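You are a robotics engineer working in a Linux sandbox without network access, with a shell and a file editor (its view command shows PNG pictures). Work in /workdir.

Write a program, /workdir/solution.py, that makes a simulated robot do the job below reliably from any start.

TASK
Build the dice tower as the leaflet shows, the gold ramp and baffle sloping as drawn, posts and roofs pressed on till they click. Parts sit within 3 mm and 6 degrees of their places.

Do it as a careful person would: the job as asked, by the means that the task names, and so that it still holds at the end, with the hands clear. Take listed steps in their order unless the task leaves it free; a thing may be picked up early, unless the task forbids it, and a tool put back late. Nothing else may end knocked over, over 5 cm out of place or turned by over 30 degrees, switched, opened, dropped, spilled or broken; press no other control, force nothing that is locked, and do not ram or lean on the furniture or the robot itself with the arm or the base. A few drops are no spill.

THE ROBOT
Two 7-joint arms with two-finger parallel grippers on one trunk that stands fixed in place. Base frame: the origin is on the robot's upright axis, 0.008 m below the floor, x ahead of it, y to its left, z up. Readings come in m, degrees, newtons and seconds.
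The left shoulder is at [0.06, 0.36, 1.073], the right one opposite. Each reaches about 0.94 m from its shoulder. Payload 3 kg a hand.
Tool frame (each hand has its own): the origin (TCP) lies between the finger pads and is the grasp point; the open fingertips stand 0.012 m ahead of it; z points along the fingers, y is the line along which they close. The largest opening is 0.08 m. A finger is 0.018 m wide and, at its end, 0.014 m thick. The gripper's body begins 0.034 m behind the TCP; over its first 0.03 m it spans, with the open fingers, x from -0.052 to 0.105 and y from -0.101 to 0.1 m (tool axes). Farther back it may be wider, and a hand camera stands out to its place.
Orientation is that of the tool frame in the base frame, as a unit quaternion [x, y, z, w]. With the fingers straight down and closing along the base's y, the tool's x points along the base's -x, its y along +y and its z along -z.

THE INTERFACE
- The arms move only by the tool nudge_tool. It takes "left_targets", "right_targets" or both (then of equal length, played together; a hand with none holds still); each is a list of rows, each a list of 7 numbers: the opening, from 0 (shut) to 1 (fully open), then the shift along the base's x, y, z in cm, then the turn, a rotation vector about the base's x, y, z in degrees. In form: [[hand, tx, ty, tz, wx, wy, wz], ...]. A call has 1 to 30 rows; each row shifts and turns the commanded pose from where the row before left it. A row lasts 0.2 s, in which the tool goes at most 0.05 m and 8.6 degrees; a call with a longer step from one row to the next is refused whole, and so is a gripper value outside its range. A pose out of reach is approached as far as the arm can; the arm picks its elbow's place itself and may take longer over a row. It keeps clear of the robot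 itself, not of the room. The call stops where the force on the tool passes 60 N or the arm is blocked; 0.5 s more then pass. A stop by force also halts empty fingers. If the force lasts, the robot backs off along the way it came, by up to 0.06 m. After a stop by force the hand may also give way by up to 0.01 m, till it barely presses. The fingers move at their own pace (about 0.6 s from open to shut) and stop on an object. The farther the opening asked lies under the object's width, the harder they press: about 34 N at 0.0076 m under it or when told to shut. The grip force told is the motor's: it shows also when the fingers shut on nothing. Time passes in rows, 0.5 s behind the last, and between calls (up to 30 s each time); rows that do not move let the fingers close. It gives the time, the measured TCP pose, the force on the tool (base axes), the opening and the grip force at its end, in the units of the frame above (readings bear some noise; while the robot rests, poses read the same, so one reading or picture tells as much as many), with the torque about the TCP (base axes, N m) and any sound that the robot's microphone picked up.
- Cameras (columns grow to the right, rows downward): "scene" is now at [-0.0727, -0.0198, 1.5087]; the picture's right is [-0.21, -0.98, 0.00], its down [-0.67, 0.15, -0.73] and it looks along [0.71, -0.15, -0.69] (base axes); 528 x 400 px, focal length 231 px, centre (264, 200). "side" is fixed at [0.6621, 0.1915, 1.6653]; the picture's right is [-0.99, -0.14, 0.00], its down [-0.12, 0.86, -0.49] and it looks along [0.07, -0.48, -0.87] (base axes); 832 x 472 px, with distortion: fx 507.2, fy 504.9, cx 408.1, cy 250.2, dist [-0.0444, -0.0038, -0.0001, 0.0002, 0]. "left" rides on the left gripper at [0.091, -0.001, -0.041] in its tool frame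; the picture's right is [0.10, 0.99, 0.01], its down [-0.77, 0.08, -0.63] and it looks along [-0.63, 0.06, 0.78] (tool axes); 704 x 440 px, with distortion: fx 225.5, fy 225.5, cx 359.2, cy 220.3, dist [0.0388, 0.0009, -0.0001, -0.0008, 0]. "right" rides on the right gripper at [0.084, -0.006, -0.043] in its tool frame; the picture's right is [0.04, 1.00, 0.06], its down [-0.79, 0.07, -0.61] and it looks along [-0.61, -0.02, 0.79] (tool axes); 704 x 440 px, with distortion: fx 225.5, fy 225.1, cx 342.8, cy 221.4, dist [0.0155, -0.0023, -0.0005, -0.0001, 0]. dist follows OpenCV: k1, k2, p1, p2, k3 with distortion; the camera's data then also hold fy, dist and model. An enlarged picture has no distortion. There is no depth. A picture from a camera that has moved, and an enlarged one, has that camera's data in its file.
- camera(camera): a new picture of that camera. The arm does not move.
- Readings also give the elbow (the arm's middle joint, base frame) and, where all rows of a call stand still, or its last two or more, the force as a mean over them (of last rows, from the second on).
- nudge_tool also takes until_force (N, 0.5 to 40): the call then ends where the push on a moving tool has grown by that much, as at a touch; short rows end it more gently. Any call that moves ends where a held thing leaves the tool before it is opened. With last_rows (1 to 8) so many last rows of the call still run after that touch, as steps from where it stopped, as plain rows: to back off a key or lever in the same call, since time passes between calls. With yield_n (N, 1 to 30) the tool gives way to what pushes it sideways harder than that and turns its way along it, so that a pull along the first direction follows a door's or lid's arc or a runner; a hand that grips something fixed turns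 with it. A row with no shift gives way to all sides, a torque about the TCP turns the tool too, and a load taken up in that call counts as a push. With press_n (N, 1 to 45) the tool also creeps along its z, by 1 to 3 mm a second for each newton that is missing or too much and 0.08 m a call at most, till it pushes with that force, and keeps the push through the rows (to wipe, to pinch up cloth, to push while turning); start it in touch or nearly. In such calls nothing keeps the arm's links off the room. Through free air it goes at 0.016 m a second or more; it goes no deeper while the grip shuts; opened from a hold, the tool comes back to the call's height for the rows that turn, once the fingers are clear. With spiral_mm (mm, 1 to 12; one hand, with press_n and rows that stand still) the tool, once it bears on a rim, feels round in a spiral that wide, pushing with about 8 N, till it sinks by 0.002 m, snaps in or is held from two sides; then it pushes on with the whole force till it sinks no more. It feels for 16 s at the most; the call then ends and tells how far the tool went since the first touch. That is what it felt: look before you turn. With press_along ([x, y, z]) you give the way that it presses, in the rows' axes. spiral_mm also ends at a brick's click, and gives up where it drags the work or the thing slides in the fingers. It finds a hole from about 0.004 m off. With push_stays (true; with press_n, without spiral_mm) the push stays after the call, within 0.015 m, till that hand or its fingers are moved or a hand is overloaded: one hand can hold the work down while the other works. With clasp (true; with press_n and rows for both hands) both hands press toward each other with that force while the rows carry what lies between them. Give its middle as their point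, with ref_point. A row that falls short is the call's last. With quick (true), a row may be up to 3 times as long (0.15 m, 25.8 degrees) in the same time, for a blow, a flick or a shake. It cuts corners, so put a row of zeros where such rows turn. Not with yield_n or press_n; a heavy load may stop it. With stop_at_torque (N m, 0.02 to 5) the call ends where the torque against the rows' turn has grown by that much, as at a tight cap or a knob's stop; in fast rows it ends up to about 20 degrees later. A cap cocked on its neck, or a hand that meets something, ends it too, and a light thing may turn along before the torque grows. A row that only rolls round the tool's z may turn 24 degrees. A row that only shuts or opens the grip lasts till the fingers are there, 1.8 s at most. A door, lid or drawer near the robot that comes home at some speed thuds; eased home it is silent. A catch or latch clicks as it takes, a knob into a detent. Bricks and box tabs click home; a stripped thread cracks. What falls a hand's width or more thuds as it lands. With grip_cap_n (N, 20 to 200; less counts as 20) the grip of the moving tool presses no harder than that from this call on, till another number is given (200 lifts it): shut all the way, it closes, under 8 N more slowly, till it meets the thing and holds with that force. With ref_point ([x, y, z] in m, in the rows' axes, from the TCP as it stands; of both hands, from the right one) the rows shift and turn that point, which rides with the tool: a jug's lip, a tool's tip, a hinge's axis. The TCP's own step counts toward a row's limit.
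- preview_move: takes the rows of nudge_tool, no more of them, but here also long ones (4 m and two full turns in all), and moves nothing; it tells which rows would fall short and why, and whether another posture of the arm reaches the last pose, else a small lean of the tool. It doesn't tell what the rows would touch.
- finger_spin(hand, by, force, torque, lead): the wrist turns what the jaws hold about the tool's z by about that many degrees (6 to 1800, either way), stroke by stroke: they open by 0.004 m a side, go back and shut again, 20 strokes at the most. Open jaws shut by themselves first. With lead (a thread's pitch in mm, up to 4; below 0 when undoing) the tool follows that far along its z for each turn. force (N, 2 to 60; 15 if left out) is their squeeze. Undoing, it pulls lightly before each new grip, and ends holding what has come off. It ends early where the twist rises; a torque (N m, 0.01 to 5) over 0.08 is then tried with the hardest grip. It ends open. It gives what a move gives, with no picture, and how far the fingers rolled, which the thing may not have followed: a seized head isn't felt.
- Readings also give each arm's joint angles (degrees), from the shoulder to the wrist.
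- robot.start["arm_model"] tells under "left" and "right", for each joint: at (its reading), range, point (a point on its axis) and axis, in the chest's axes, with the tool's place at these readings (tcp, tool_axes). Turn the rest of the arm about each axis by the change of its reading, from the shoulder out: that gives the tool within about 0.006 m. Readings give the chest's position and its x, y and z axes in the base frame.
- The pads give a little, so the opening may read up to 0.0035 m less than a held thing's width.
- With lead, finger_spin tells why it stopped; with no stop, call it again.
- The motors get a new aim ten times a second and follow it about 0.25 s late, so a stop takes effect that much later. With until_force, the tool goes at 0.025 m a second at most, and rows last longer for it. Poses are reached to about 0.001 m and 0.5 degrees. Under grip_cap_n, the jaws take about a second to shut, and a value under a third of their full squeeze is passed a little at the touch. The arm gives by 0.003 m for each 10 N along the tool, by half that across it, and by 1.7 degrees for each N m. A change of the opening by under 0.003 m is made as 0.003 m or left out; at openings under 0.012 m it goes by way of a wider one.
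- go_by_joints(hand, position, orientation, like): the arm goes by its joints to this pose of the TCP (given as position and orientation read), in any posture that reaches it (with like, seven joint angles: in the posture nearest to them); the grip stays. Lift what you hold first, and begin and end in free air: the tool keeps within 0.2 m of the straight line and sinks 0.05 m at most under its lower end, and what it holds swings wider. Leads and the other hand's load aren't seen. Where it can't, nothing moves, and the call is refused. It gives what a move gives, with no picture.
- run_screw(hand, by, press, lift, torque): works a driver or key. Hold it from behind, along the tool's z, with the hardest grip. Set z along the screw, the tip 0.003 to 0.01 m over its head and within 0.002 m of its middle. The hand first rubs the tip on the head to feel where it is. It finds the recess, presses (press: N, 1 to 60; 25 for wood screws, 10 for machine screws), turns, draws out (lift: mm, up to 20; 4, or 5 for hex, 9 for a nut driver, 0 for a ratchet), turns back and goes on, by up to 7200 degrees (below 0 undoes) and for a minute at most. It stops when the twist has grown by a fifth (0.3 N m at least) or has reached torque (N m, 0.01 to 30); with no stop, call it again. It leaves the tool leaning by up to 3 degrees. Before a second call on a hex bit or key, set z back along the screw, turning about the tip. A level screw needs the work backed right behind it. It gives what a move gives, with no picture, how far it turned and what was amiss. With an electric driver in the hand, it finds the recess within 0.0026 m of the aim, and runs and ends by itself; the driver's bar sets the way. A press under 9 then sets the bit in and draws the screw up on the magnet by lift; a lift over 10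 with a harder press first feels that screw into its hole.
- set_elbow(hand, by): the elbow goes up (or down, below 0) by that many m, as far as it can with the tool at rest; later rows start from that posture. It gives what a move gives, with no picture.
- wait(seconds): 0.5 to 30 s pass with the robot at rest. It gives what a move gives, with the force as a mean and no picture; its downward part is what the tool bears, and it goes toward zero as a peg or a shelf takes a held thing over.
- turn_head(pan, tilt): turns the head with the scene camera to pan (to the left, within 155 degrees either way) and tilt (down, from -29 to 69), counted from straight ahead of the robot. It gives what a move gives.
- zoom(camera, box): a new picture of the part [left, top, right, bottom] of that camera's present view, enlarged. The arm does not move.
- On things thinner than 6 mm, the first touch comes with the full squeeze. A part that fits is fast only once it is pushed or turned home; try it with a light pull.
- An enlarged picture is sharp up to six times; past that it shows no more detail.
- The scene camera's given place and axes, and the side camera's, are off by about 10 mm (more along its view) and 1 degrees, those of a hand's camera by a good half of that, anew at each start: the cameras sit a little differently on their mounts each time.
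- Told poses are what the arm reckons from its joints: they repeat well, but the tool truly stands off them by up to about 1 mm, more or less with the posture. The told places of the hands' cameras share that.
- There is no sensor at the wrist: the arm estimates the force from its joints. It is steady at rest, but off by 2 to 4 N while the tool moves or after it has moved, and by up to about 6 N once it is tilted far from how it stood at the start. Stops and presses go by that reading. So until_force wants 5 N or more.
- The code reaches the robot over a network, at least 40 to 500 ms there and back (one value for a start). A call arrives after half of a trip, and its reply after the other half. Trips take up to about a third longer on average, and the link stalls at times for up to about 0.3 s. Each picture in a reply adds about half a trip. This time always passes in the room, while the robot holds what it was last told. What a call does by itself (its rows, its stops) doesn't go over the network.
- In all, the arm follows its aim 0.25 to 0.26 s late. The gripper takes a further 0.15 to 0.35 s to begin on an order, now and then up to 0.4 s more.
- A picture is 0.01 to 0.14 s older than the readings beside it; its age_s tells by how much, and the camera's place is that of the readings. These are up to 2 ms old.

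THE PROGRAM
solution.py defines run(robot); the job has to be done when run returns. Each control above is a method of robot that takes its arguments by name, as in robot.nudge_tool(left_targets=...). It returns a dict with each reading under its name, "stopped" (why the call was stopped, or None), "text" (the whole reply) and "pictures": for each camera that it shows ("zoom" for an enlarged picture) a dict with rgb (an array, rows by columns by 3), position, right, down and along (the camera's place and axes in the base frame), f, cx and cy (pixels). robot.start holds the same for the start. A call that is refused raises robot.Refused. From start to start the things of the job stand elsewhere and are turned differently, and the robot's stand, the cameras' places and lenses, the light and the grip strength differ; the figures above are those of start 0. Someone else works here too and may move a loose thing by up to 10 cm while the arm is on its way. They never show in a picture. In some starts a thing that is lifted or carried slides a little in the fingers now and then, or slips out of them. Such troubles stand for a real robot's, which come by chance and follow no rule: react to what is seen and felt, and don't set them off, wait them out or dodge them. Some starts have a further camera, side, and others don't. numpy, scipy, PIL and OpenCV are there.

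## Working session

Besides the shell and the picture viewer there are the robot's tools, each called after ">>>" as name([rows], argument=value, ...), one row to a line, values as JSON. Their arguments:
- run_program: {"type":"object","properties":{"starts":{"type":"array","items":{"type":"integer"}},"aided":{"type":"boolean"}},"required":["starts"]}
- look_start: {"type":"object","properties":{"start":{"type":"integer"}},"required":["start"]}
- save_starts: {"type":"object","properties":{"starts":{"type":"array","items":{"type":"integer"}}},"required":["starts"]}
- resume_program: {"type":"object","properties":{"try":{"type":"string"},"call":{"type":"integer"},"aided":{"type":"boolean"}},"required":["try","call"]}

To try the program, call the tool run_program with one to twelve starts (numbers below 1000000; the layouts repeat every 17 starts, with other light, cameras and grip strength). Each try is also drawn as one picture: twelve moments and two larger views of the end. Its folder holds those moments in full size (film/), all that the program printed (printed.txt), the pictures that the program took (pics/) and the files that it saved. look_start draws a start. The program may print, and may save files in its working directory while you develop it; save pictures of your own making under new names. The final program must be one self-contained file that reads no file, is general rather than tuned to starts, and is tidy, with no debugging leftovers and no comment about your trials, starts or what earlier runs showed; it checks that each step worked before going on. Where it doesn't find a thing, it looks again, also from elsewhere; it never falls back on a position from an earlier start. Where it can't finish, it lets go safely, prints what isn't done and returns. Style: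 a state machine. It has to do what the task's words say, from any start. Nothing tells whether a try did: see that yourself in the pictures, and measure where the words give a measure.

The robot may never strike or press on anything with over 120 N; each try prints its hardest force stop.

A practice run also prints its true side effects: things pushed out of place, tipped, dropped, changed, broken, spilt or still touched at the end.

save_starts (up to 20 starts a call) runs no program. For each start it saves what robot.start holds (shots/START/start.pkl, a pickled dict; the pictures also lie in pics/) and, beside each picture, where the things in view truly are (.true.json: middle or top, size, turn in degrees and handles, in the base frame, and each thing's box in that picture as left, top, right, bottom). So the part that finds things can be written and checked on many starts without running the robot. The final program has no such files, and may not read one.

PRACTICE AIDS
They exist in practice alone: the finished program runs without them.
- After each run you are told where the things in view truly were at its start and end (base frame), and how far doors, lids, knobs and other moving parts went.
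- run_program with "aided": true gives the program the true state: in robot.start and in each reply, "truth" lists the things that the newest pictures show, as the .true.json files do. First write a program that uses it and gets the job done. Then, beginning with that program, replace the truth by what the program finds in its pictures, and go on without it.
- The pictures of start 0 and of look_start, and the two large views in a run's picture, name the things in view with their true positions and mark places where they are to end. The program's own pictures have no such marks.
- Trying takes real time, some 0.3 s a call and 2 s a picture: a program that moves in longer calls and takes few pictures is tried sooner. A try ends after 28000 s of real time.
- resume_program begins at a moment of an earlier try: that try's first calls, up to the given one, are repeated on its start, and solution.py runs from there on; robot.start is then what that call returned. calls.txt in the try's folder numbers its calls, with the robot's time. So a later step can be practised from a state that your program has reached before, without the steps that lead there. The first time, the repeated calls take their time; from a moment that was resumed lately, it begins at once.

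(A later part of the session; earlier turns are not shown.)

```bash
cd /workdir && cat src/50_table.py src/60_scout.py
```

```text
# --------------------------------------------------------------- the table

HEADROOM = 25.0


@dataclass(eq=False)
class Thing:
    kind: Kind
    pose: np.ndarray
    seat: Seat = None
    racked: bool = False

    @property
    def corners(self):
        return carry(self.pose, self.kind.shape.corners)

    @property
    def middle(self):
        return carry(self.pose, self.kind.shape.middle)


def pairs_of(things):
    return [(thing.kind.shape, thing.pose) for thing in things]


class Table:
    """What is known of the table top. The front's frame lies on the near edge, with x inward."""

    def __init__(self, kit, courtyard_pose):
        self.kit = kit
        self.level = courtyard_pose[2, 3] - PLINTH * kit.scale
        self.courtyard = Thing(kit.courtyard, courtyard_pose)
        self.things = [self.courtyard]
        self.front = None

    def copy(self):
        twin = copy.copy(self)
        twin.things = [copy.copy(thing) for thing in self.things]
        twin.courtyard = twin.things[0]
        return twin

    def all_but(self, *some):
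        return [thing for thing in self.things if thing not in some]

    def loose(self, *kinds):
        return [thing for thing in self.things if thing.kind in kinds and not thing.seat]

    @property
    def tower(self):
        return [self.courtyard] + [thing for thing in self.things if thing.seat]

    @property
    def ceiling(self):
        """The height over which a hand meets nothing."""
        tallest = max(thing.corners[:, 2].max() for thing in self.tower)
        return max(tallest, self.level + 136 * self.kit.scale) + HEADROOM

    def put_courtyard(self, pose):
        for thing in self.tower:
            thing.pose = pose @ thing.seat.pose if thing.seat else pose

    def open_seats(self):
        """The empty seats of the leaflet's first unfinished step."""
        taken = [thing.seat for thing in self.things]
        steps = ([seat for seat in step if seat not in taken] for step in self.kit.steps)
        return next((step for step in steps if step), [])


class Terrain:
    """A height map of some things, with a cell for each square millimetre."""
    ORIGIN, CELLS = np.array([200, -1150]), np.array([1000, 2300])
    MARGINS = (1, 3, 6)

    def __init__(self, things, level):
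        self.level = level
        self.heights = np.zeros(self.CELLS, np.uint8)
        solids = [carry(thing.pose, solid) for thing in things for solid in thing.kind.shape.solids]
        for solid in sorted(solids, key=lambda corners: corners[:, 2].max()):
            eighths = (8 * (solid[:, :2] - self.ORIGIN))[:, ::-1].round().astype(np.int32)
            height = int(np.clip(np.ceil(solid[:, 2].max() - level), 1, 255))
            cv2.fillConvexPoly(self.heights, cv2.convexHull(eighths), height, shift=3)
        self.widened = [cv2.dilate(self.heights, np.ones((2 * margin + 1,) * 2)) for margin in self.MARGINS]

    def cells(self, points):
        x, y = (np.clip((points[..., k] + (0.5 - self.ORIGIN[k])).astype(int), 0, self.CELLS[k] - 1) for k in (0, 1))
        return x * self.CELLS[1] + y

    def sunk(self, points):
        """For each margin, how deep the deepest of the points lies in something."""
        cells, over = self.cells(points), points[..., 2] - self.level
        return np.stack([(layer.take(cells) - over).max(-1) for layer in self.widened], -1)

    def rises(self, arm, tools, opening):
        """For each margin, how much higher the hand has to be to keep it."""
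        wrist, forearm, _ = arm.posture(tools)
        hand = self.sunk(carry(tools, hand_skin(round(opening)))) + [1, 1.5, 2]
        links = np.maximum(self.sunk(carry(wrist, WRIST_SKIN)), self.sunk(carry(forearm, FOREARM_SKIN)))
        return np.maximum(hand, links[..., -1:] + [5, 15, 30]).clip(0)

    def distances(self):
        """The layer of distances to the nearest thing."""
        return cv2.distanceTransform((self.heights == 0).astype(np.uint8), cv2.DIST_L2, 5)


# ----------------------------------------------------------- finding things

ON_TABLE = (4, 4, 0.2, 0, 0, 4)
ALL_YAWS = [turn(z=yaw) for yaw in range(0, 360, 6)]


def flat_shifts(reach, step):
    return grid(span(reach, step), span(reach, step), [0])


def small_yaws(reach, step):
    return [turn(z=yaw) for yaw in span(reach, step)]


def patches(mask, bridge=0):
    """The pixels of each patch in a mask, the largest first; gaps of up to bridge pixels don't part them."""
    joined = cv2.dilate(mask.astype(np.uint8), np.ones((int(bridge) + 1,) * 2))
    count, labels = cv2.connectedComponents(joined)
    found = [np.argwhere(mask & (labels == label))[:, ::-1] for label in range(1, count)]
    return sorted((pixels for pixels in found if len(pixels) > 20), key=len, reverse=True)


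def area_of(points):
    return cv2.contourArea(cv2.convexHull(points[:, :2].astype(np.float32)))


def colour_match(things, view, others):
    """How much of the first thing's outline its colour fills, and how much of a band round them all."""
    kind, per_mm = things[0].kind, view.per_mm(things[0].middle)
    colour = view.coloured(kind.colour)
    free = ~view.covered(others + view.blockers + pairs_of(things[1:]), 2 * per_mm)
    free &= colour | ~(view.coloured('blue') | view.coloured('red'))
    whole = view.covered([(kind.painted, things[0].pose)])
    band = view.covered(pairs_of(things), 7 * per_mm) & ~view.covered(pairs_of(things), 2 * per_mm)
    return ((colour & whole & free).sum() / max((whole & free).sum(), 0.12 * whole.sum(), 1),
            (colour & band & free).sum() / max((band & free).sum(), 1))


class Crew:
    """Both arms, of which one works at a time, and what their cameras find out about the table."""

    def __init__(self, robot):
        self.arms = [Arm(robot, 'right'), Arm(robot, 'left')]
        self.out = set(self.arms)
        self.table = None
        self.pad_sightings = {}

    def cruising(self, tool, load=()):
        """The tool's pose raised or lowered till it and its load, given in its frame, just clear everything."""
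        lowest = carry(tool, np.vstack([BODY.corners, FINGER.corners, *load]))[:, 2].min()
        return shift(z=self.table.ceiling - lowest) @ tool if self.table else tool

    def travel(self, arm, goal, load=()):
        """Clears the other arm away, then goes up, across and down to the goal."""
        for other in self.out - {arm}:
            self.park(other)
        self.out.add(arm)
        return self._go_over(arm, goal, load)

    def park(self, arm):
        self._go_over(arm, arm.station(370, 110))
        self.out.discard(arm)

    def _go_over(self, arm, goal, load=()):
        start = arm.pose
        height = max(self.cruising(pose, load)[2, 3] for pose in [start] + arm.between(start, goal, 200))
        up, over = (shift(z=max(height - pose[2, 3], 0)) @ pose for pose in (start, goal))
        step = 28 if len(load) else 45
        return arm.follow(arm.between(start, up, step) + [up] + arm.between(up, over, step) + [over]
                          + arm.between(over, goal, 12) + [goal])

    def vantage(self, arm, point, heading=0, distance=290, slants=(18, 34)):
        """A pose from which the arm's camera sees the point, with the hand turned by heading; or None."""
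        for lean, slant in itertools.product((0, 15, 30), slants):
            attitude = turn(z=arm.bearing(point)) @ turn(y=-lean) @ turn(z=heading) @ DOWN
            seen_at = place_of(arm.mount) + carry(turn(y=-slant), [0, 0, distance])
            tool = shift(*point - carry(attitude, seen_at)) @ attitude
            tool = max(tool, self.cruising(tool), key=lambda pose: pose[2, 3])
            if arm.strain(tool) < np.inf:
                return tool
        return None

    def nearest_arm(self, point):
        return min(self.arms, key=lambda arm: length(point - arm.shoulder) + 60 * (arm not in self.out))

    def views_of(self, corners, headings, arm=None, margin=15, **how):
        middle = (corners.min(0) + corners.max(0)) / 2
        arm = arm or self.nearest_arm(middle)
        poses = [self.vantage(arm, middle, heading, **how) for heading in headings]
        return [arm.look(corners, margin) for pose in poses if pose is not None and self.travel(arm, pose)]

    def overviews(self, near=None):
        """Yields arms and their whole views from station to station, first round and second."""
        right, left = self.arms
        for ahead, offsets in ((530, (-260, -20, 210)), (640, (-330, -130, 110)), (450, (-330, -130, 110))):
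            stations = [(arm, arm.station(ahead, offset)) for arm in (right, left) for offset in offsets]
            if near is not None:
                stations.sort(key=lambda station: abs(station[1][1, 3] - near[1]))
            for arm, pose in stations:
                self.travel(arm, pose)
                yield arm, arm.look()

    def calibrate(self, arm):
        """Learns how the camera sits on the hand from the finger pads, and its tint from the table."""
        for ahead, outward in ((580, -130), (520, -200), (640, -40)):
            self.travel(arm, arm.station(ahead, outward))
            arm.mount_error = np.eye(4)
            sightings = []
            for opening in (14, 46, FULLY_OPEN):
                arm.set_fingers(opening)
                pads = fingers_at(arm.pose, arm.width, PAD)
                view = arm.look([carry(pose, PAD.corners) for _, pose in pads], 14)
                view.blockers = fingers_at(arm.pose, arm.width, LINK)
                sightings.append((view, *edges_of(pads, view, most=300), inverse(view.pose)))
            tries = np.array([shift(*offset) for offset in grid(span(16, 1), span(16, 1), span(18, 3))])
            scores = sum(view.closeness(tries @ told, points[::3], tangents[::3], 1.5 * view.focal / 100)
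                         for view, points, tangents, told in sightings)
            arm.mount_error = inverse(tries[scores.argmax()])
            self.pad_sightings[arm] = sightings
            values, matched = adjust(self._pads_seen(arm), (3, 3, 3, 0.2, 0.2, 0.5), (1.5, 1.2, 0.8, 0.5, 0.3, 0.3))
            arm.mount_error = arm.mount_error @ moved(values)
            if np.concatenate(matched).mean() > 0.55:
                image = arm.look().image
                pixels = image[:len(image) // 2].reshape(-1, 3)
                pixels = pixels[(pixels.min(1) > 0.7 * pixels.max(1)) & (pixels.min(1) > 30) & (pixels.max(1) < 250)]
                if len(pixels):
                    arm.white = np.median(pixels / pixels.mean(1, keepdims=True), axis=0)
                return
        raise Trouble(f'the {arm.side} camera does not make out its fingers')

    def _pads_seen(self, arm):
        return [(view, points, tangents, lambda values, told=told: inverse(arm.mount_error @ moved(values)) @ told)
                for view, points, tangents, told in self.pad_sightings[arm]]

    def find_courtyard(self):
        """Finds the courtyard by its lawn, and from it the table's height and the kit's size."""
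        kit = Kit(0.96)
        for arm, wide in self.overviews():
            for pixels in patches(wide.coloured('green'))[:3]:
                pose, eye = self._courtyard_at(kit, arm, wide, pixels)
                if pose is not None and self._measure_courtyard(kit, arm, pose, eye):
                    return
        raise Trouble('the courtyard is nowhere to be seen')

    @staticmethod
    def _courtyard_at(kit, arm, wide, pixels):
        below = 100 * np.sqrt(7300 / max(area_of(wide.on_level(pixels, wide.eye[2] - 100)), 1))
        lawn = wide.on_level(pixels, wide.eye[2] - below).mean(0)
        if not 220 < below < 600 or length((lawn - arm.shoulder)[:2]) > 900:
            return None, None
        view = arm.look(lawn, 140)
        found = []
        for farther in (0.92, 1.0, 1.08):
            pivot = view.eye + farther * (lawn - view.eye)
            pose = shift(*pivot + np.multiply([98, 0, 10], kit.scale))
            pairs = [(kit.courtyard.shape, pose)]
            guesses = sweep(pairs, [view], (), pivot, ALL_YAWS, flat_shifts(15, 3), 5, 2)
            change, share = fits(pairs, [view], (), pose, (15, 15, 15, 0, 0, 5), guesses, (6, 5, 4, 3, 2, 1.5, 1))[0]
            found.append((share, change @ pose))
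        share, pose = max(found, key=lambda fit: fit[0])
        return (pose, view.eye) if share > 0.4 else (None, None)

    def _measure_courtyard(self, kit, arm, pose, eye):
        """One view leaves size and distance open; views from all round settle both, and the camera's tilt."""
        def swell(centre, factor):
            return shift(*centre) @ np.diag([factor, factor, factor, 1]) @ shift(*-centre)

        def placed(values):
            return shift(*values[6:9]) @ rough @ turn(z=values[9]) @ swell(np.zeros(3), 1 + values[10] / 100)

        self.table = Table(kit, pose)
        plinth = carry(pose, box(-90, 56, -56, 56, 0, 0))
        views = self.views_of(plinth, np.array([85, 0, -90, -180]) * arm.outward, arm, 25, slants=(24, 36))
        if len(views) < 3:
            return False
        seen = [(view, *edges_of([(kit.courtyard.shape, pose)], view)) for view in views]
        tries = np.array([swell(eye, factor) for factor in 1 + span(0.14, 0.003)])
        scores = sum(view.closeness(inverse(view.pose) @ tries, points, tangents, 3 * view.per_mm(place_of(pose)))
                     for view, points, tangents in seen)
        rough = tries[scores.argmax()] @ pose
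        sightings = [(view, points, tangents,
                      lambda values, view=view: inverse(view.pose @ moved(values)) @ placed(values) @ inverse(pose))
                     for view, points, tangents in seen]
        values, matched = adjust(sightings + self._pads_seen(arm), (2, 2, 2, 0.5, 0.5, 0.5, 5, 5, 5, 3, 2),
                                 (4, 3, 2.5, 2, 1.5, 1, 0.7, 0.5, 0.5))
        if np.concatenate(matched[:len(views)]).mean() < 0.4:
            return False
        arm.mount_error = arm.mount_error @ moved(values)
        final = placed(values)
        self.table = Table(Kit(kit.scale * final[2, 2]), shift(*place_of(final)) @ turn(z=yaw_of(final)))
        return True

    def stocked(self, kind, pose):
        """A thing of this kind, and what stands in it if it is a rack."""
        kit = self.table.kit
        stock = {kit.post_rack: kit.post, kit.wall_rack: kit.plain}.get(kind)
        return [Thing(kind, pose)] + [Thing(stock, pose @ shift(x * kit.scale, 0, SLOT_FLOOR * kit.scale), racked=True)
                                      for x in (SLOTS if stock else ())]

    def hunt(self, wanted, near=None):
        """Looks from station to station till a thing of each wanted kind is added to the table's."""
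        wanted = list(wanted)
        for arm, wide in self.overviews(near):
            self.spot(wanted, arm, wide)
            if not wanted:
                return
        raise Trouble('not found: ' + ', '.join(kind.name for kind in wanted))

    def spot(self, wanted, arm, wide):
        """Tries the wanted kinds on each coloured patch that no known thing accounts for."""
        table = self.table
        per_mm = wide.focal / (wide.eye[2] - table.level)
        for colour in dict.fromkeys(kind.colour for kind in wanted):
            unknown = wide.coloured(colour)
            while kinds := [kind for kind in dict.fromkeys(wanted) if kind.colour == colour]:
                unknown &= ~wide.covered(pairs_of(table.things) + wide.blockers, 4 * per_mm)
                pixels = next(iter(patches(unknown, 0 if colour == 'red' else 8 * per_mm)), None)
                if pixels is None:
                    break
                things = self._identify(kinds, arm, wide.on_level(pixels, table.level + 10))
                if things:
                    table.things += things
                    wanted.remove(things[0].kind)
                else:
                    unknown[pixels[:, 1], pixels[:, 0]] = False

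    def _identify(self, kinds, arm, ground):
        """The things of the first of these kinds that this patch of ground turns out to be."""
        middle, area = ground.mean(0), area_of(ground)
        kinds = [kind for kind in kinds if max(150, 0.2 * area_of(kind.shape.corners)) < area < 150000]
        if (not kinds or abs(middle[1] - arm.pose[1, 3]) > 300
                or min(length((middle - each.shoulder)[:2]) for each in self.arms) > 960):
            return []
        view = arm.look(ground, 35)
        return next(filter(None, (self._recognise(kind, view, ground) for kind in kinds)), [])

    def _recognise(self, kind, view, ground):
        """The things that a part of this kind on this patch of ground makes, if the view bears it out."""
        others = pairs_of(self.table.things)
        step = float(np.clip(kind.shape.radius / 14, 2, 5))
        middle = np.r_[(ground.min(0) + ground.max(0))[:2] / 2, self.table.level]
        rim = cv2.convexHull((ground - middle)[:, :2].astype(np.float32))
        shifts = flat_shifts(np.ptp(ground, axis=0).max() / 2 + 15, step)
        shifts = shifts[[cv2.pointPolygonTest(rim, (x, y), True) > -15 for x, y, _ in shifts]]
        both = [view, view.stencil(kind.colour)]
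        best = (0.0, [])
        for rest in kind.rests:
            pose = shift(*middle - carry(rest, kind.shape.middle) * [1, 1, 0]) @ rest
            pairs = pairs_of(self.stocked(kind, pose))
            yaws = ALL_YAWS[:len(ALL_YAWS) // len(kind.turns)] if tilt_of(rest) < 1 else ALL_YAWS
            guesses = sweep(pairs, both, (), middle, yaws, shifts, 1.4 * step, 5)
            for change, share in fits(pairs, [view], others, shift(*middle), (4, 4, 0.5, 0, 0, 4), guesses,
                                      (5, 4, 3, 2, 1.4, 1)):
                things = self.stocked(kind, change @ pose)
                fill, spill = colour_match(things, view, others)
                if share > 0.5 and fill > 0.8 and (spill < 0.25 or len(things) > 1):
                    least = least_presence(pairs_of(things), [view], others)
                    if least > 0.4 and share + least + fill - spill > best[0]:
                        best = (share + least + fill - spill, things)
        return best[1]

    def inspect_racks(self):
        """Fits the racks from close by and tells their walls apart."""
        kit, table = self.table.kit, self.table
        tints = {}
        for rack in sorted(table.loose(kit.post_rack, kit.wall_rack), key=lambda thing: -thing.pose[1, 3]):
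            group = [thing for thing in table.things if thing is rack or thing.racked and
                     rack.kind.shape.distance(carry(inverse(rack.pose), [place_of(thing.pose)]))[0] < 0]
            others = pairs_of(table.all_but(*group))
            arm = self.nearest_arm(rack.middle)
            facing = wrap(yaw_of(rack.pose) - arm.bearing(rack.middle), 180)
            views = self.views_of(np.vstack([thing.corners for thing in group]), (facing - 22, facing + 22), arm,
                                  slants=(36,))
            shifts = flat_shifts(8, 1) + [0, 0, table.level - rack.pose[2, 3]]
            guesses = sweep(pairs_of(group), views, others, rack.middle, small_yaws(2, 1), shifts, 1.5, 3)
            change, share = fits(pairs_of(group), views, others, rack.pose, ON_TABLE, guesses, (1.5, 1, 0.7, 0.5))[0]
            if share < 0.35:
                raise Trouble(f'the {rack.kind.name} does not look as it should')
            change = shift(z=table.level - (change @ rack.pose)[2, 3]) @ change
            for thing in group:
                thing.pose = change @ thing.pose
            for wall in group:
                if wall.kind is kit.plain:
                    tints[wall] = [self._warmth(wall, views, across, heights)
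                                   for across, heights in ((26, (42, 44, 46)), (8, (20, 24, 28)))]
        walls = sorted(tints, key=lambda wall: 2 * tints[wall][0] + tints[wall][1])
        for wall in walls[4:]:
            wall.kind = kit.window
        max(walls[:4], key=lambda wall: tints[wall][1]).kind = kit.gate
        return tints

    def _warmth(self, wall, views, across, heights):
        """How much redder than blue a wall looks there: cream bricks do, and the rack seen through the gate."""
        colours = []
        for view in views:
            side = 2 * np.sign(carry(inverse(wall.pose), view.eye)[0])
            points = carry(wall.pose, grid([side], span(across, 2), heights) * self.table.kit.scale)
            colours.append(view.sample(view.project(points)) / view.white)
        red, _, blue = np.vstack(colours).T
        return float(np.median((red - blue) / (red + blue + 1)))

    def find_front(self):
        """Finds the table's near edge, which runs across the racks; else keeps behind the nearest thing."""
        table = self.table
        rack = table.loose(table.kit.post_rack)[0].pose
        frame = shift(*place_of(rack)) @ turn(z=wrap(yaw_of(rack), 180))
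        nearest = min(carry(inverse(frame), thing.corners)[:, 0].min() for thing in table.things)
        table.front = frame @ shift(nearest)
        line = grid([0], span(220, 4), [0])
        tangents = np.tile([0.0, 1.0, 0.0], (len(line), 1))
        for aside in (-100, 100):
            arm = self.nearest_arm(carry(frame, [0, aside, 0]))
            pose = self.vantage(arm, carry(frame, [nearest - 100, aside, 0]), distance=330)
            if pose is None or not self.travel(arm, pose):
                continue
            view = arm.look()
            for x in np.arange(nearest + 15, nearest - 220, -1):
                tries = np.array([frame @ shift(x, aside) @ turn(z=yaw) for yaw in span(2, 0.5)])
                scores = view.closeness(inverse(view.pose) @ tries, line, tangents, 3)
                if scores.max() > 0.55:
                    table.front = tries[scores.argmax()]
                    return

    def survey(self):
        for arm in reversed(self.arms):
            self.calibrate(arm)
        self.find_courtyard()
        kit = self.table.kit
        self.hunt([kit.post_rack] + 2 * [kit.wall_rack] + [kit.baffle, kit.ramp, kit.crown] + 4 * [kit.roof],
                  near=self.arms[0].station(0, 400)[:3, 3])
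        self.inspect_racks()
        self.find_front()
```

```bash
cd /workdir && cat src/70_planner.py && cat dev/hooks.py dev/run_survey.py dev/off.py dev/t_site.py
```

```text
# ---------------------------------------------------------------- planning

CRAMPED = np.array([np.inf, 8, 2, 0])
RELAY, BLOCKED = 12.0, 500.0


@dataclass
class Move:
    """A thing's way to a goal, which for a seat lies in the courtyard's frame. No arm means no direct way."""
    cost: float
    thing: Thing
    seat: Seat = None
    arm: Arm = None
    grip: Grip = None
    goal: np.ndarray = None


def cost_of(moves):
    return sum(move.cost for move in moves)


class Planner:
    """Chooses arms, grips and seats for the things on a table."""

    def __init__(self, arms, table):
        self.arms, self.table = arms, table

    def terrain(self, without=(), extra=()):
        return Terrain(self.table.all_but(*without) + list(extra), self.table.level)

    def efforts(self, tools, opening, terrain, lift, slide=0.0):
        """For each arm, what it costs to bring the hand down to these poses from so much higher."""
        costs = np.array([np.where(arm.strain(shift(z=lift) @ tools) < np.inf, arm.strain(tools), np.inf)
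                          for arm in self.arms])
        for arm, row in zip(self.arms, costs):
            rises = terrain.rises(arm, tools[row < np.inf], opening)
            row[row < np.inf] += CRAMPED[(rises <= slide).sum(1)] + (rises * (rises <= slide)).max(1) / 40
        return costs

    def holds(self, kind, pose, terrain, slide=0.0):
        """What it costs to hold a part in this pose, for each arm, grip and turn of the part."""
        tools = pose @ kind.tools
        lift = self.table.ceiling - carry(pose, kind.shape.corners)[:, 2].min()
        openings = np.array([[grip.opening] for grip in kind.grips])
        costs = np.full((len(self.arms), *tools.shape[:2]), np.inf)
        for opening in np.unique(openings):
            chosen = (openings == opening) & (abs(tools[..., 2, 1]) < 0.2)
            costs[:, chosen] = self.efforts(tools[chosen], opening, terrain, lift, slide)
        return costs

    def join(self, thing, taking, pose, leaving, seat=None):
        """The cheapest move with one grip for both taking a thing and leaving it in this pose."""
        kind = thing.kind
        totals = taking.min(2) + leaving.min(2) + [grip.cost for grip in kind.grips]
        a, g = np.unravel_index(totals.argmin(), totals.shape)
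        by_relay = RELAY + min(taking.min(), 25) + leaving.min() if kind.stands else np.inf
        if totals[a, g] > min(by_relay if seat else np.inf, BLOCKED):
            return Move(min(by_relay if seat else np.inf, BLOCKED), thing, seat)
        first, last = kind.turns[taking[a, g].argmin()], kind.turns[leaving[a, g].argmin()]
        grip = Grip(first @ kind.grips[g].pose, kind.grips[g].width, 0)
        return Move(totals[a, g], thing, seat, self.arms[a], grip, pose @ last @ inverse(first))

    def seated(self, seat):
        return Thing(seat.kind, self.table.courtyard.pose @ seat.pose, seat)

    def step(self):
        """Moves for the leaflet's current step: the handiest part first, and the seats in the best order."""
        seats = self.table.open_seats()
        kind = seats[0].kind
        order, taking = [], {}
        for _ in seats:
            rising = [self.seated(seat) for seat in seats if order]
            left = [thing for thing in self.table.loose(kind) if thing not in order]
            for thing in left:
                taking[thing] = self.holds(kind, thing.pose, self.terrain(order + [thing], rising))
            order.append(min(left, key=lambda thing: taking[thing].min()))

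        @functools.cache
        def finish(filled):
            if len(filled) == len(seats):
                return []
            thing = order[len(filled)]
            terrain = self.terrain(order[:len(filled) + 1], map(self.seated, filled))
            moves = [self.join(thing, taking[thing], seat.pose,
                               self.holds(kind, self.seated(seat).pose, terrain, seat.slide), seat)
                     for seat in seats if seat not in filled]
            return min(([move] + finish(filled | {move.seat}) for move in moves), key=cost_of)

        return finish(frozenset())

    def rehearse(self, site):
        """All the moves that are left, if the courtyard stood at this site."""
        table, moves = self.table.copy(), []
        table.put_courtyard(site)
        while table.open_seats():
            for move in Planner(self.arms, table).step():
                move.thing.seat = move.seat
                moves.append(move)
            table.put_courtyard(site)
        return moves

    def spots(self, kind, terrain, most=14):
        """Roomy places on the table within easy reach, well apart from each other."""
        table = self.table
        across = carry(inverse(table.front), np.vstack([thing.corners for thing in table.things]))[:, 1]
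        radius = length(kind.shape.corners[:, :2]).max()
        points = carry(table.front, grid(np.arange(radius + 20, 300, 10), np.arange(across.min(), across.max(), 10), [0]))
        room = terrain.distances().take(terrain.cells(points)) - radius
        reaches = np.array([length((points - arm.shoulder)[:, :2]) for arm in self.arms])
        merit = np.minimum(room, 70) + 20 * (reaches < 740).sum(0)
        chosen = []
        for k in np.argsort(-merit):
            if room[k] > 12 and reaches[:, k].min() < 760 and all(length(points[k] - spot) > 60 for spot in chosen):
                chosen.append(points[k])
        return chosen[:most]

    def aside(self, thing, seat, keep_free=()):
        """The move to a spot on the table from which the thing is best taken on to this seat."""
        kind = thing.kind
        terrain, later = self.terrain([thing]), self.terrain([thing], keep_free)
        taking = self.holds(kind, thing.pose, terrain)
        leaving = self.holds(kind, self.seated(seat).pose, terrain, seat.slide) if seat else None
        best = Move(BLOCKED, thing)
        for spot, yaw in itertools.product(self.spots(kind, later), range(0, 360 // len(kind.turns), 30)):
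            pose = shift(*spot) @ turn(z=yaw) @ kind.rests[0]
            there = self.holds(kind, pose, terrain)
            move = self.join(thing, taking, pose, there)
            move.cost += length((spot - thing.middle)[:2]) / 300
            move.cost += self.join(thing, there, pose, leaving).cost if seat else there.min()
            best = min(best, move, key=lambda move: move.cost)
        return best

    def ease(self, kind, pose, terrain):
        return (self.holds(kind, pose, terrain).min(2) + [grip.cost for grip in kind.grips]).min()

    def ways_out(self, thing, terrain):
        """Straight, free ways over the table, each with what it costs to go it and to grip the thing there."""
        room = terrain.distances()
        foot = carry(thing.pose, thing.kind.shape.points)
        least = np.clip(room.take(terrain.cells(foot)).min() - 0.5, 0, 4)
        for direction in ring(1, 0, sides=18):
            for distance in range(10, 160, 10):
                if room.take(terrain.cells(foot + direction * distance)).min() <= least:
                    break
                if distance % 20 == 0:
                    cost = self.ease(thing.kind, shift(*direction * distance) @ thing.pose, terrain)
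                    yield cost + distance / 30, direction * distance
                    if cost < 1:
                        break

    def drag(self, thing):
        """How a fingertip can draw a thing to where it is easier to grip: the arm, its pose and the way; or None."""
        kind, terrain = thing.kind, self.terrain([thing])
        if not kind.tops or tilt_of(thing.pose) > 5:
            return None
        now = self.ease(kind, thing.pose, terrain)
        ways = sorted((entry for entry in self.ways_out(thing, terrain) if entry[0] < now - 3), key=lambda entry: entry[0])
        best = (np.inf, None)
        for arm, (top, risk) in itertools.product(self.arms, kind.tops):
            attitudes = [turn(z=arm.bearing(thing.middle) + aside) @ turn(y=-lean) @ turn(z=heading) @ DOWN
                         for aside in span(24, 12) for lean in range(0, 51, 10) for heading in range(0, 360, 30)]
            tools = np.array([shift(*carry(thing.pose, top) - lowest_spot(each)) @ each for each in attitudes])
            alone = Planner([arm], self.table)
            tools = tools[alone.efforts(tools, 0, terrain, 120)[0] < np.inf]
            for cost, way in ways:
                borne_at = top + 0.7 * top[2] * unit(way) @ thing.pose[:3, :3]
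                if cost + risk < best[0] and len(tools) and (abs(borne_at) < kind.shape.corners.max(0))[:2].all():
                    efforts = np.max([alone.efforts(shift(*way * share) @ tools, 0, terrain, 120)[0]
                                      for share in np.linspace(0, 1, int(length(way) / 10) + 1)], axis=0)
                    if cost + risk + efforts.min() < best[0]:
                        best = (cost + risk + efforts.min(), (arm, tools[efforts.argmin()], way))
        return best[1]

    def blockers(self, thing):
        """The fewest loose neighbours that have to go before a thing can be gripped."""
        def free_without(gone):
            return self.ease(thing.kind, thing.pose, self.terrain([thing, *gone])) < np.inf

        gone = [other for other in self.table.all_but(thing, *self.table.tower) if other.kind.grips and other.kind.stands]
        if not free_without(gone):
            return []
        for other in sorted(gone, key=lambda other: -length(other.middle - thing.middle)):
            if free_without([each for each in gone if each is not other]):
                gone.remove(other)
        return gone


class Sites:
    """The poses to which the courtyard can be slid, on a lattice of turns and shifts, with the cost of each way."""
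    AXES = span(120, 7.5), span(300, 10), span(400, 10)
    STEPS = length(grid(span(12, 12), span(10, 10), span(10, 10))).reshape(3, 3, 3)

    def __init__(self, planner):
        self.planner, self.table = planner, planner.table
        table, shape = self.table, self.table.kit.courtyard.shape
        middle = table.courtyard.middle
        self.turned = np.array([shift(*middle) @ turn(z=yaw) @ shift(*-middle) @ table.courtyard.pose
                                for yaw in self.AXES[0]])
        self.shifts = carry(turn(z=yaw_of(table.front)), grid(*self.AXES[1:], [0]))
        (x0, y0, _), (x1, y1, _) = shape.corners.min(0), shape.corners.max(0)
        self.rim = np.vstack([np.linspace(a, b, 20) for a, b in outline(rectangle(x0, x1, y0, y1))])
        self.movable = [thing for thing in table.loose(table.kit.roof)
                        if planner.ease(thing.kind, thing.pose, planner.terrain([thing])) < 8]
        self.toll = self._tolls()
        self.way = self._ways()

    def _lattice(self, values):
        return np.reshape(values, [len(axis) for axis in self.AXES])

    def _tolls(self):
        """What it costs to pass each pose, for want of room or for things that would have to be moved."""
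        fixed = self.planner.terrain(self.table.tower + self.movable)
        rooms = fixed.distances(), Terrain(self.movable, self.table.level).distances()
        tolls = []
        for pose in self.turned:
            points = carry(pose, self.rim) + self.shifts[:, None]
            room, spare = (layer.take(fixed.cells(points)).min(1) for layer in rooms)
            room = np.minimum(room, carry(inverse(self.table.front), points)[..., 0].min(1) + 4)
            tolls.append(np.where(room < 2, np.inf, np.maximum(12 - room, 0) ** 2) + 60 * (spare < 10))
        return self._lattice(tolls)

    def _ways(self):
        way = np.full(self.toll.shape, np.inf)
        way[tuple(len(axis) // 2 for axis in self.AXES)] = 0
        for _ in range(70):
            way = np.minimum(way, ndimage.grey_erosion(way, structure=-self.STEPS) + self.toll)
        return way

    def pose(self, node):
        return shift(*self.shifts[node[1] * len(self.AXES[2]) + node[2]]) @ self.turned[node[0]]

    def path(self, node):
        """The poses from where the courtyard is to this node."""
        nodes, padded = [tuple(node)], np.pad(self.way, 1, constant_values=np.inf)
        while self.way[nodes[-1]] > 0:
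            around = padded[tuple(slice(k, k + 3) for k in nodes[-1])] + np.where(self.STEPS, self.STEPS, np.inf)
            nodes.append(tuple(np.add(nodes[-1], np.unravel_index(around.argmin(), around.shape)) - 1))
        return [self.pose(node) for node in reversed(nodes)]

    def in_the_way(self, path):
        rim = carry(np.array(path), self.rim)[..., :2]
        return [thing for thing in self.movable if len(path) > 1 and
                length(rim - thing.middle[:2]).min() < min(19, length(rim[0] - thing.middle[:2]).min() - 1)]

    def promising(self, count):
        """Nodes well apart from each other, chosen by how well the arms reach the parts and the tower."""
        table = self.table
        shoulders = np.array([arm.shoulder[:2] for arm in self.planner.arms])
        towers = (self.turned[:, None, :3, 3] + self.shifts).reshape(-1, 3)
        at_tower = (np.maximum(length(towers[:, None, :2] - shoulders) - 660, 0) / 70) ** 3
        guess = self.way.ravel() / 250
        for thing in table.all_but(*table.tower):
            if thing.kind.grips:
                at_part = (np.maximum(length(thing.middle[:2] - shoulders) - 760, 0) / 45) ** 3
                limit = RELAY if thing.kind.stands else BLOCKED
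                guess = guess + (np.minimum(at_part - at_part.min(), limit) + at_tower).min(1)
        posts = Terrain(table.loose(table.kit.post), table.level)
        guess += np.maximum(120 - posts.distances().take(posts.cells(towers)), 0) / 8
        places = grid(*self.AXES) * [1.5, 1, 1]
        nodes = []
        while len(nodes) < count and guess.min() < np.inf:
            nodes.append(np.unravel_index(guess.argmin(), self.way.shape))
            guess[length(places - places[guess.argmin()]) < 38] = np.inf
        return nodes

    def best_path(self):
        """The way to the site at which the rest of the job is easiest; it may be to stay."""
        here = np.unravel_index(self.way.argmin(), self.way.shape)
        return self.path(min([here] + self.promising(9), key=lambda node: (
            cost_of(self.planner.rehearse(self.pose(node))) + self.way[node] / 250 + 3 * (node != here))))


# ---- development hooks
import pickle, time, traceback, builtins
np.set_printoptions(suppress=True, precision=2, linewidth=200)
_LOG = open('log.txt', 'w'); _T0 = time.time(); _N = [0]; _SAVE = dict(views=[])
def log(*a):
    print('[%3d %4.0fs]' % (_N[0], time.time() - _T0), *a, file=_LOG, flush=True)
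def brief(T): return '%s yaw %.1f tilt %.1f' % (place_of(T).round(1), yaw_of(T), tilt_of(T))
class Counting:
    def __init__(s, r): s._r = r; s.start = r.start; s.Refused = r.Refused; s.truth = {}
    def __getattr__(s, n):
        def call(**k):
            out = getattr(s._r, n)(**k); _N[0] += 1
            extra = [l for l in out['text'].split('\n') if l and not l.startswith(('clock', 'left_', 'right_', 'chest', 'head ', 'left joints', 'right joints'))]
            if extra and n != 'zoom': log('   !', ' | '.join(extra)[:330].replace('the commanded pose now lies on the row\'s line, as far along as the tool got', ''))
            if n == 'zoom': _SAVE['truth'] = out.get('truth'); _SAVE['pic'] = out['pictures']['zoom']
            return out
        return call
def spy(owner, name, after):
    f = getattr(owner, name) if owner else globals()[name]
    static = owner and isinstance(owner.__dict__[name], staticmethod)
    def g(*a, **k):
        r = f(*a, **k); after(r, *a, **k); return r
    if owner: setattr(owner, name, staticmethod(g) if static else g)
    else: globals()[name] = g
def _look(v, arm, *a, **k):
    v.n = _N[0]; _SAVE['views'].append(dict(n=v.n, pose=v.pose, tool=arm.pose, width=arm.width, white=arm.white, side=arm.side, truth=_SAVE['truth'], f=v.focal, cx=v.centre[0] + .5, cy=v.centre[1] + .5, told=camera_pose(_SAVE['pic']),
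        jpg=cv2.imencode('.jpg', np.asarray(_SAVE['pic']['rgb'], np.uint8)[..., ::-1], [cv2.IMWRITE_JPEG_QUALITY, 95, cv2.IMWRITE_JPEG_SAMPLING_FACTOR, cv2.IMWRITE_JPEG_SAMPLING_FACTOR_444])[1].tobytes()))
spy(Arm, 'look', _look)
spy(Crew, 'calibrate', lambda r, c, arm: log('calibrated', arm.side, place_of(arm.mount_error), turn_between(np.eye(4), arm.mount_error), arm.white, 'f', arm.lens['f']))
spy(Crew, '_measure_courtyard', lambda r, c, kit, arm, *a: log('court', r, brief(c.table.courtyard.pose), 'scale %.4f level %.2f' % (c.table.kit.scale, c.table.level), place_of(arm.mount_error), turn_between(np.eye(4), arm.mount_error), _SAVE['shares']))
spy(None, 'adjust', lambda r, *a: _SAVE.update(shares=np.array([m.mean() for m in r[1]])))
spy(None, 'fits', lambda r, *a, **k: _SAVE.update(share=np.array([x[1] for x in r]), cm=[]))
spy(None, 'colour_match', lambda r, *a, **k: _SAVE['cm'].append(r))
spy(Crew, '_courtyard_at', lambda r, *a: log('court at', r[0] is not None and brief(r[0]), _SAVE.get('share')))
spy(Crew, '_recognise', lambda r, c, kind, v, g, *a: log('  recognise', kind.name, 'view', v.n, g.mean(0).round(), 'share', _SAVE['share'], 'fill,spill', *np.array(_SAVE['cm']).T, 'FOUND ' + brief(r[0].pose) if r else ''))
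spy(Crew, 'inspect_racks', lambda r, c: [log('  ', w.kind.name, brief(w.pose), np.array(t)) for w, t in r.items()])
spy(Crew, 'find_front', lambda r, c: log('front', brief(c.table.front)))
def dump(crew, name):
    t = crew.table
    seats = sum(t.kit.steps, []) if t else []
    pickle.dump(dict(scale=t.kit.scale, level=t.level, front=t.front, things=[(x.kind.name, x.pose, x.seat and seats.index(x.seat), x.racked) for x in t.things],
        arms=[(a.mount, a.mount_error, a.white, a.opening, {k: v for k, v in a.lens.items() if k != 'rgb'}, a in crew.out) for a in crew.arms]) if t else None, open(name, 'wb'))
def compare(crew, truth):
    for t in truth or []:
        c = np.array(t['centre']) * 1000; key = t['name'].split()[-1]
        mine = [x for x in crew.table.things if x.kind.name.split()[-1] == key]
        if mine:
            m = min(mine, key=lambda x: length(x.middle - c)); d = m.middle - c
            dy = wrap(yaw_of(m.pose) - t['yaw'] - 90, 360 / len(m.kind.turns))
            bad = length(d) > 3 or abs(dy) > 2 or (key == 'wall' and m.kind.name != t['name'])
            log('   truth', t['name'], d.round(1), round(dy, 1), 'tilt', t['tilt'], 'BAD' if bad else '')
            if bad: print('BAD', t['name'], m.kind.name, d.round(1), round(dy, 1))
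def run(robot):
    robot = Counting(robot); crew = Crew(robot)
    try:
        crew.survey(); compare(crew, robot.start.get('truth')); print('survey ok', _N[0], round(time.time() - _T0))
    except Exception as e:
        log(traceback.format_exc()); print(repr(e))
    dump(crew, 'table.pkl'); pickle.dump(_SAVE['views'], open('views.pkl', 'wb'))
import os
os.environ.setdefault('OMP_NUM_THREADS','1'); os.environ.setdefault('OPENBLAS_NUM_THREADS','1')
import sys,glob,pickle,time,json
sys.path.insert(0,'/workdir/dev')
import numpy as np, cv2
from tools import load_pic, tile
from PIL import Image
np.set_printoptions(suppress=True, precision=2, linewidth=200)
for _f in sorted(glob.glob('/workdir/src/*.py')): exec(compile(open(_f).read(),_f,'exec'),globals())
def rundir(r): return r if r.startswith('/') else '/workdir/runs/'+r
def metas(r): return {m['n']:m for m in pickle.load(open(rundir(r)+'/views.pkl','rb'))}
def picfile(r,n): return glob.glob(rundir(r)+'/pics/%03d_*.png'%n)[0]
def view_of(r,n,M=None):
    m=(M or metas(r))[n]; p=dict(m,rgb=np.ascontiguousarray(cv2.imdecode(np.frombuffer(m['jpg'],np.uint8),1)[...,::-1]))
    v=View(p,m['pose'],fingers_at(m['tool'],m['width']),m['white']); v.n=n; v.meta=m; v.rgb=p['rgb']; return v
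def table_of(r,name='table.pkl'):
    d=pickle.load(open(rundir(r)+'/'+name,'rb')); return table_from(d)
_kits={}
def table_from(d):
    if d['scale'] not in _kits: _kits[d['scale']]=Kit(d['scale'])
    kit=_kits[d['scale']]; kinds={k.name:k for k in vars(kit).values() if isinstance(k,Kind)}; seats=sum(kit.steps,[])
    t=Table(kit,d['things'][0][1]); t.level=d['level']; t.front=d['front']
    t.things+= [Thing(kinds[n],p,None if s is None else seats[s],rk) for n,p,s,rk in d['things'][1:]]
    t.saved=d
    return t
def draw(v,pairs=(),others=(),col=(255,0,0),im=None):
    im=(v.rgb.copy() if im is None else im)
    if pairs:
        P,_=edges_of(pairs,v,others,most=5000)
        for u in v.project(P):
            cv2.circle(im,(int(round(u[0]*8)),int(round(u[1]*8))),4,col,-1,cv2.LINE_AA,3)
    cv2.putText(im,str(v.n),(3,14),0,.5,(255,255,0),1)
    return im
class _R: start=pickle.load(open('/workdir/shots/0/start.pkl','rb'))
def fake_arms(): return [Arm(_R,'right'),Arm(_R,'left')]
def layout(n): return table_from(pickle.load(open('/workdir/dev/tables/%d.pkl'%n,'rb')))
def say(m):
    if not m.arm: return '%s:%s'%(m.thing.kind.name[:2],'BLOCKED' if m.cost>=BLOCKED else 'relay%.0f'%m.cost)
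    lean=np.degrees(np.arcsin(-m.grip.pose[2,0]))
    return '%s:%s%s%+d/%.0f'%(m.thing.kind.name[:2],m.arm.side[0].upper(),'e' if m.grip.width>55 else '',round(lean),m.cost)
def topmap(t,extra=(),k=0.7,label=''):
    im=np.full((int(560*k),int(1400*k),3),235,np.uint8)
    f=lambda P:np.c_[(520-P[:,1])*k,(1020-P[:,0])*k].round().astype(np.int32)
    col={'red':(200,30,30),'blue':(40,70,180),'green':(60,150,160),'warm':(220,180,80)}
    for x in t.things:
        for s in x.kind.shape.solids:
            c=(90,90,90) if 'wall' in x.kind.name and 'rack' not in x.kind.name else col[x.kind.colour]
            h=cv2.convexHull(f(carry(x.pose,s))); cv2.fillConvexPoly(im,h,c); cv2.polylines(im,[h],True,(0,0,0),1)
        if x.kind.name=='ramp': cv2.line(im,*map(tuple,f(carry(x.pose,[(17,-25,0),(17,25,0)])).tolist()),(0,0,0),2)
    for p,c in extra: cv2.polylines(im,[f(carry(p,rectangle(-146,56,-56,56)*t.kit.scale)),f(carry(p,rectangle(-56,56,-56,56)*t.kit.scale))],True,c,1)
    if t.front is not None: cv2.polylines(im,[f(carry(t.front,[(0,-900,0),(0,900,0)]))],False,(0,0,0),1)
    for y in (360,-360):
        for r in (740,790,870): cv2.polylines(im,[f(ring(r,0,60,y,200))],True,(170,170,170),1)
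    cv2.putText(im,label,(5,20),0,.7,(0,0,0),2)
    return im
exec(open('/workdir/dev/off.py').read())
arms=fake_arms()
_r=Planner.rehearse
def reh(self,p):
    m=_r(self,p); acc.append(round(cost_of(m))); return m
Planner.rehearse=reh
for n in map(int,sys.argv[1:]):
    t=layout(n); P=Planner(arms,t); t0=time.time(); S=Sites(P); t1=time.time(); acc=[]; path=S.best_path(); t2=time.time()
    mv=_r(P,path[-1]); x=t.loose(t.kit.ramp)[0]; extra=''
    if P.ease(x.kind,x.pose,P.terrain([x]))>7:
        d=P.drag(x); extra='drag %s %s'%(d[0].side,d[2].round()) if d else 'blockers %s'%[b.kind.name for b in P.blockers(x)]
    print(n,acc,'path',len(path),'roofs',len(S.in_the_way(path)),'r',[round(length((place_of(path[-1])-a.shoulder)[:2])) for a in arms],'%.0fs %.0fs'%(t1-t0,t2-t1),extra,'\n   ',' '.join(map(say,mv)),flush=True)
    Image.fromarray(topmap(t,[(p,(255,170,170)) for p in path[::3]]+[(path[-1],(200,0,0))],.5,str(n))).save('/tmp/site%02d.png'%n)
```

View /workdir/start0/pics/000_side.png

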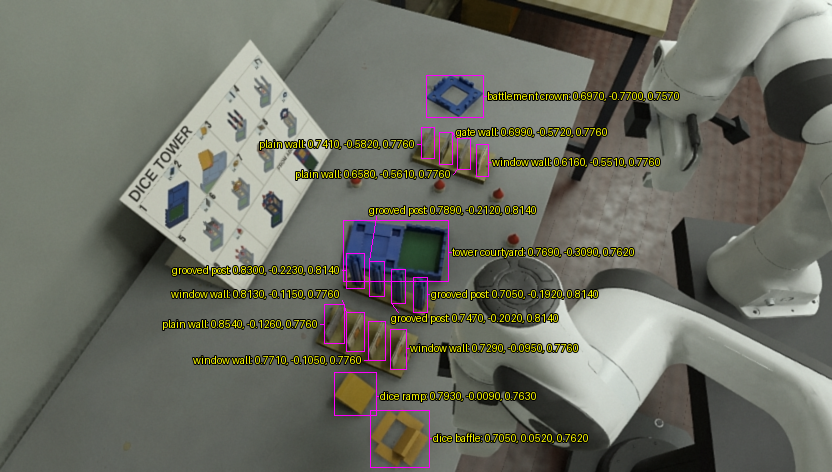

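```bash
cd /workdir && ls; ls runs | tail -40; ls dev; cat dev/exp10.py; cat dev/lib1.py; ls /tmp/*.png | head -80
```

```text
dev
mont.py
pics
runs
shots
solution.py
src
start0
summ.py
summ2.py
v
002_start0
003_start0
004_start0
005_start0
007_start17
007_start34
008_start17
009_start0
009_start16
009_start26
010_start0
010_start16
010_start26
011_start0
011_start26
012_start0
012_start26
013_start0
013_start1
013_start10
013_start11
013_start12
013_start2
013_start3
013_start4
013_start5
013_start6
013_start7
013_start8
014_start0
ba.pkl
ba.py
build.sh
court.pkl
court2.pkl
court3.pkl
exp10.py
exp_reach.py
fix_tables.py
hooks.py
lib0.py
lib1.py
lib2.py
m2.py
m3.py
m4.py
m5.py
m6.py
m_court.py
maps.py
meas.py
off.py
run_survey.py
s1.py
t_site.py
tables
tools.py
def path(h,poses,rest=0):
    rows=[]
    for T,n in poses:
        d=place_of(T)-place_of(h.cmd); w=turn_between(h.cmd,T); rows+=[[min(1,h.op/80),*(d/10/n),*(w/n)]]*n; h.cmd=T
    rows+=[[min(1,h.op/80),0,0,0,0,0,0]]*rest
    h.last=h.r.nudge_tool(**{h.h+'_targets':[[float(v) for v in r] for r in rows]})
def err(h,T): return np.r_[place_of(h.read())-place_of(T),turn_between(T,h.read())]
def run(robot):
    np.set_printoptions(suppress=True,precision=1,linewidth=200,sign=' ',floatmode='fixed')
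    L=H(robot,'left');R=H(robot,'right'); H.say=lambda *a:0
    try: body(robot,L,R)
    finally: pickle.dump(R.log+L.log,open('log.pkl','wb'))
    print('\n'*2000)
def body(robot,L,R):
    c=np.array([t for t in robot.start['truth'] if 'court' in t['name']][0]['centre'])*1000
    b=np.array([t for t in robot.start['truth'] if 'baffle' in t['name']][0]['centre'])*1000
    L.go(tool([700,200,1000]))
    R.go(tool([700,-400,1000]))
    for h in(L,R):
        for op in (80,40,10):
            h.go(op=op,rest=4); h.zoom(carry(h.read(),(0,0,-5)),85 if op>50 else 55,'fingers')
        h.go(op=80)
    for yaw,pitch in [(190,0),(100,15),(0,20),(-80,10),(0,-8)]:
        if yaw==190: R.go(tool([700,-400,1000],90))
        R.view(c,yaw,pitch,290,190,'court')
    for P,yaw,pitch in [((720,-300,950),0,0),((700,-50,950),100,0),((820,-250,950),185,-20)]:
        T=tool(P,yaw,pitch)
        for name in ['down','down+side','down+side+rot','stairs']:
            R.go(shift(-20,15,50)@T); corr=np.zeros(6); print(P,name)
            for it in range(5):
                G=shift(z=12-3*it)@T if name=='stairs' else T
                C=shift(*(place_of(G)+corr[:3]))@turn(*corr[3:])@shift(*-place_of(G))@G
                if name=='stairs': path(R,[(C,2)])
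                else:
                    B={'down':shift(z=8)@C,'down+side':shift(0,3,8)@C,'down+side+rot':shift(0,3,8)@C@turn(1,1,1)}[name]
                    path(R,[(B,2),(C,3)])
                e=err(R,G); corr-=e; print('   ',e)
            for j in (1,2,3):
                path(R,[(shift(z=-2)@R.cmd,3)]); print('  on',err(R,shift(z=-2*j)@T))
    R.go(tool([550,-450,1050],90))
    for yaw,pitch in [(0,-10),(-90,10),(0,15),(80,0)]:
        L.view(b,yaw,pitch,230,130,'baffle')
import time, pickle
DOWN=turn(y=180)
def tool(p,yaw=0,pitch=0): return shift(*p)@turn(z=yaw)@turn(y=-pitch)@DOWN
def toldcam(c):
    T=np.eye(4); R=np.c_[c['right'],c['down'],c['along']]; u,_,v=np.linalg.svd(R); T[:3,:3]=u@v; T[:3,3]=c['position']*1000
    return T
class H:
    def __init__(s,robot,h):
        s.r=robot; s.h=h; s.last=robot.start; s.op=s.last[h+'_width']*1000
        s.cmd=s.read()
        s.c=robot.start.get('pictures',{}).get(h) or robot.camera(camera=h)['pictures'][h]
        s.mount=inverse(s.cmd)@toldcam(s.c); s.log=[]
    def read(s):
        T=np.eye(4); T[:3,3]=np.array(s.last[s.h+'_position'])*1000; T[:3,:3]=Rotation.from_quat(s.last[s.h+'_orientation']).as_matrix(); return T
    def say(s,tag=''):
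        L=s.last; h=s.h
        extra=[l for l in L['text'].split('\n') if not l.startswith(('clock','left_','right_','chest','head','left joints','right joints'))]
        print(tag,h,'t',L['clock'],'p',place_of(s.read()).round(1),'err',(place_of(s.read())-place_of(s.cmd)).round(1),turn_between(s.cmd,s.read()).round(1),'F',L[h+'_contact_force'],'w',L[h+'_width'],L[h+'_grasp_force'],L['stopped'] or '',extra or '')
    def go(s,T=None,op=None,step=40,rest=1,tag='',**kw):
        T=s.cmd if T is None else T
        if op is not None: s.op=op
        d=place_of(T)-place_of(s.cmd); w=turn_between(s.cmd,T)
        n=int(max(1,np.ceil(length(d)/step),np.ceil(length(w)/8)))
        o=min(1,s.op/80)
        rows=[[o,*(d/10/n),*(w/n)]]*n+[[o,0,0,0,0,0,0]]*rest
        for i in range(0,len(rows),30):
            s.last=s.r.nudge_tool(**{s.h+'_targets':[[float(v) for v in r] for r in rows[i:i+30]]},**kw)
            if s.last['stopped']: break
        s.cmd=T; s.say(tag)
        if s.last['stopped'] or 'press_n' in kw or length(place_of(s.read())-place_of(T))>3: s.cmd=s.read()
        return s.last
    def up(s,d,**kw): return s.go(shift(z=d)@s.cmd,**kw)
    def zoom(s,P,size,tag=''):
        q=carry(inverse(s.read()@s.mount),P); c=s.c
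        u,v=c['cx']+c['f']*q[0]/q[2],c['cy']+c['f']*q[1]/q[2]
        hh=c['f']*size/q[2]/2; hw=hh*1.6
        hh=min(hh,219);hw=hh*1.6;u=np.clip(u,hw,704-hw-.01);v=np.clip(v,hh,440-hh-.01)
        try: r=s.r.zoom(camera=s.h,box=[float(b) for b in (u-hw,v-hh,u+hw,v+hh)])
        except s.r.Refused as e: print('refused',e); return
        p=r['pictures']['zoom']; p['tag']=tag; p['tool']=s.read(); p['width']=s.last[s.h+'_width']*1000; p['hand']=s.h;p['truth']=r.get('truth');p['joints']=s.last[s.h+'_joint angles']
        s.log.append(p); return p
    def view(s,P,yaw,pitch,dist,size,tag='',off=12):
        T=tool((0,0,0),yaw,pitch)
        q=carry(T@s.mount,dist*np.array([0,-np.sin(np.radians(off)),np.cos(np.radians(off))]))
        s.go(shift(*(np.array(P)-q))@T,rest=4)
        return s.zoom(P,size,tag)
/tmp/site00.png
/tmp/site01.png
/tmp/site02.png
/tmp/site03.png
/tmp/site04.png
/tmp/site05.png
/tmp/site06.png
/tmp/site07.png
/tmp/site08.png
/tmp/site09.png
/tmp/site10.png
/tmp/site11.png
/tmp/site12.png
```

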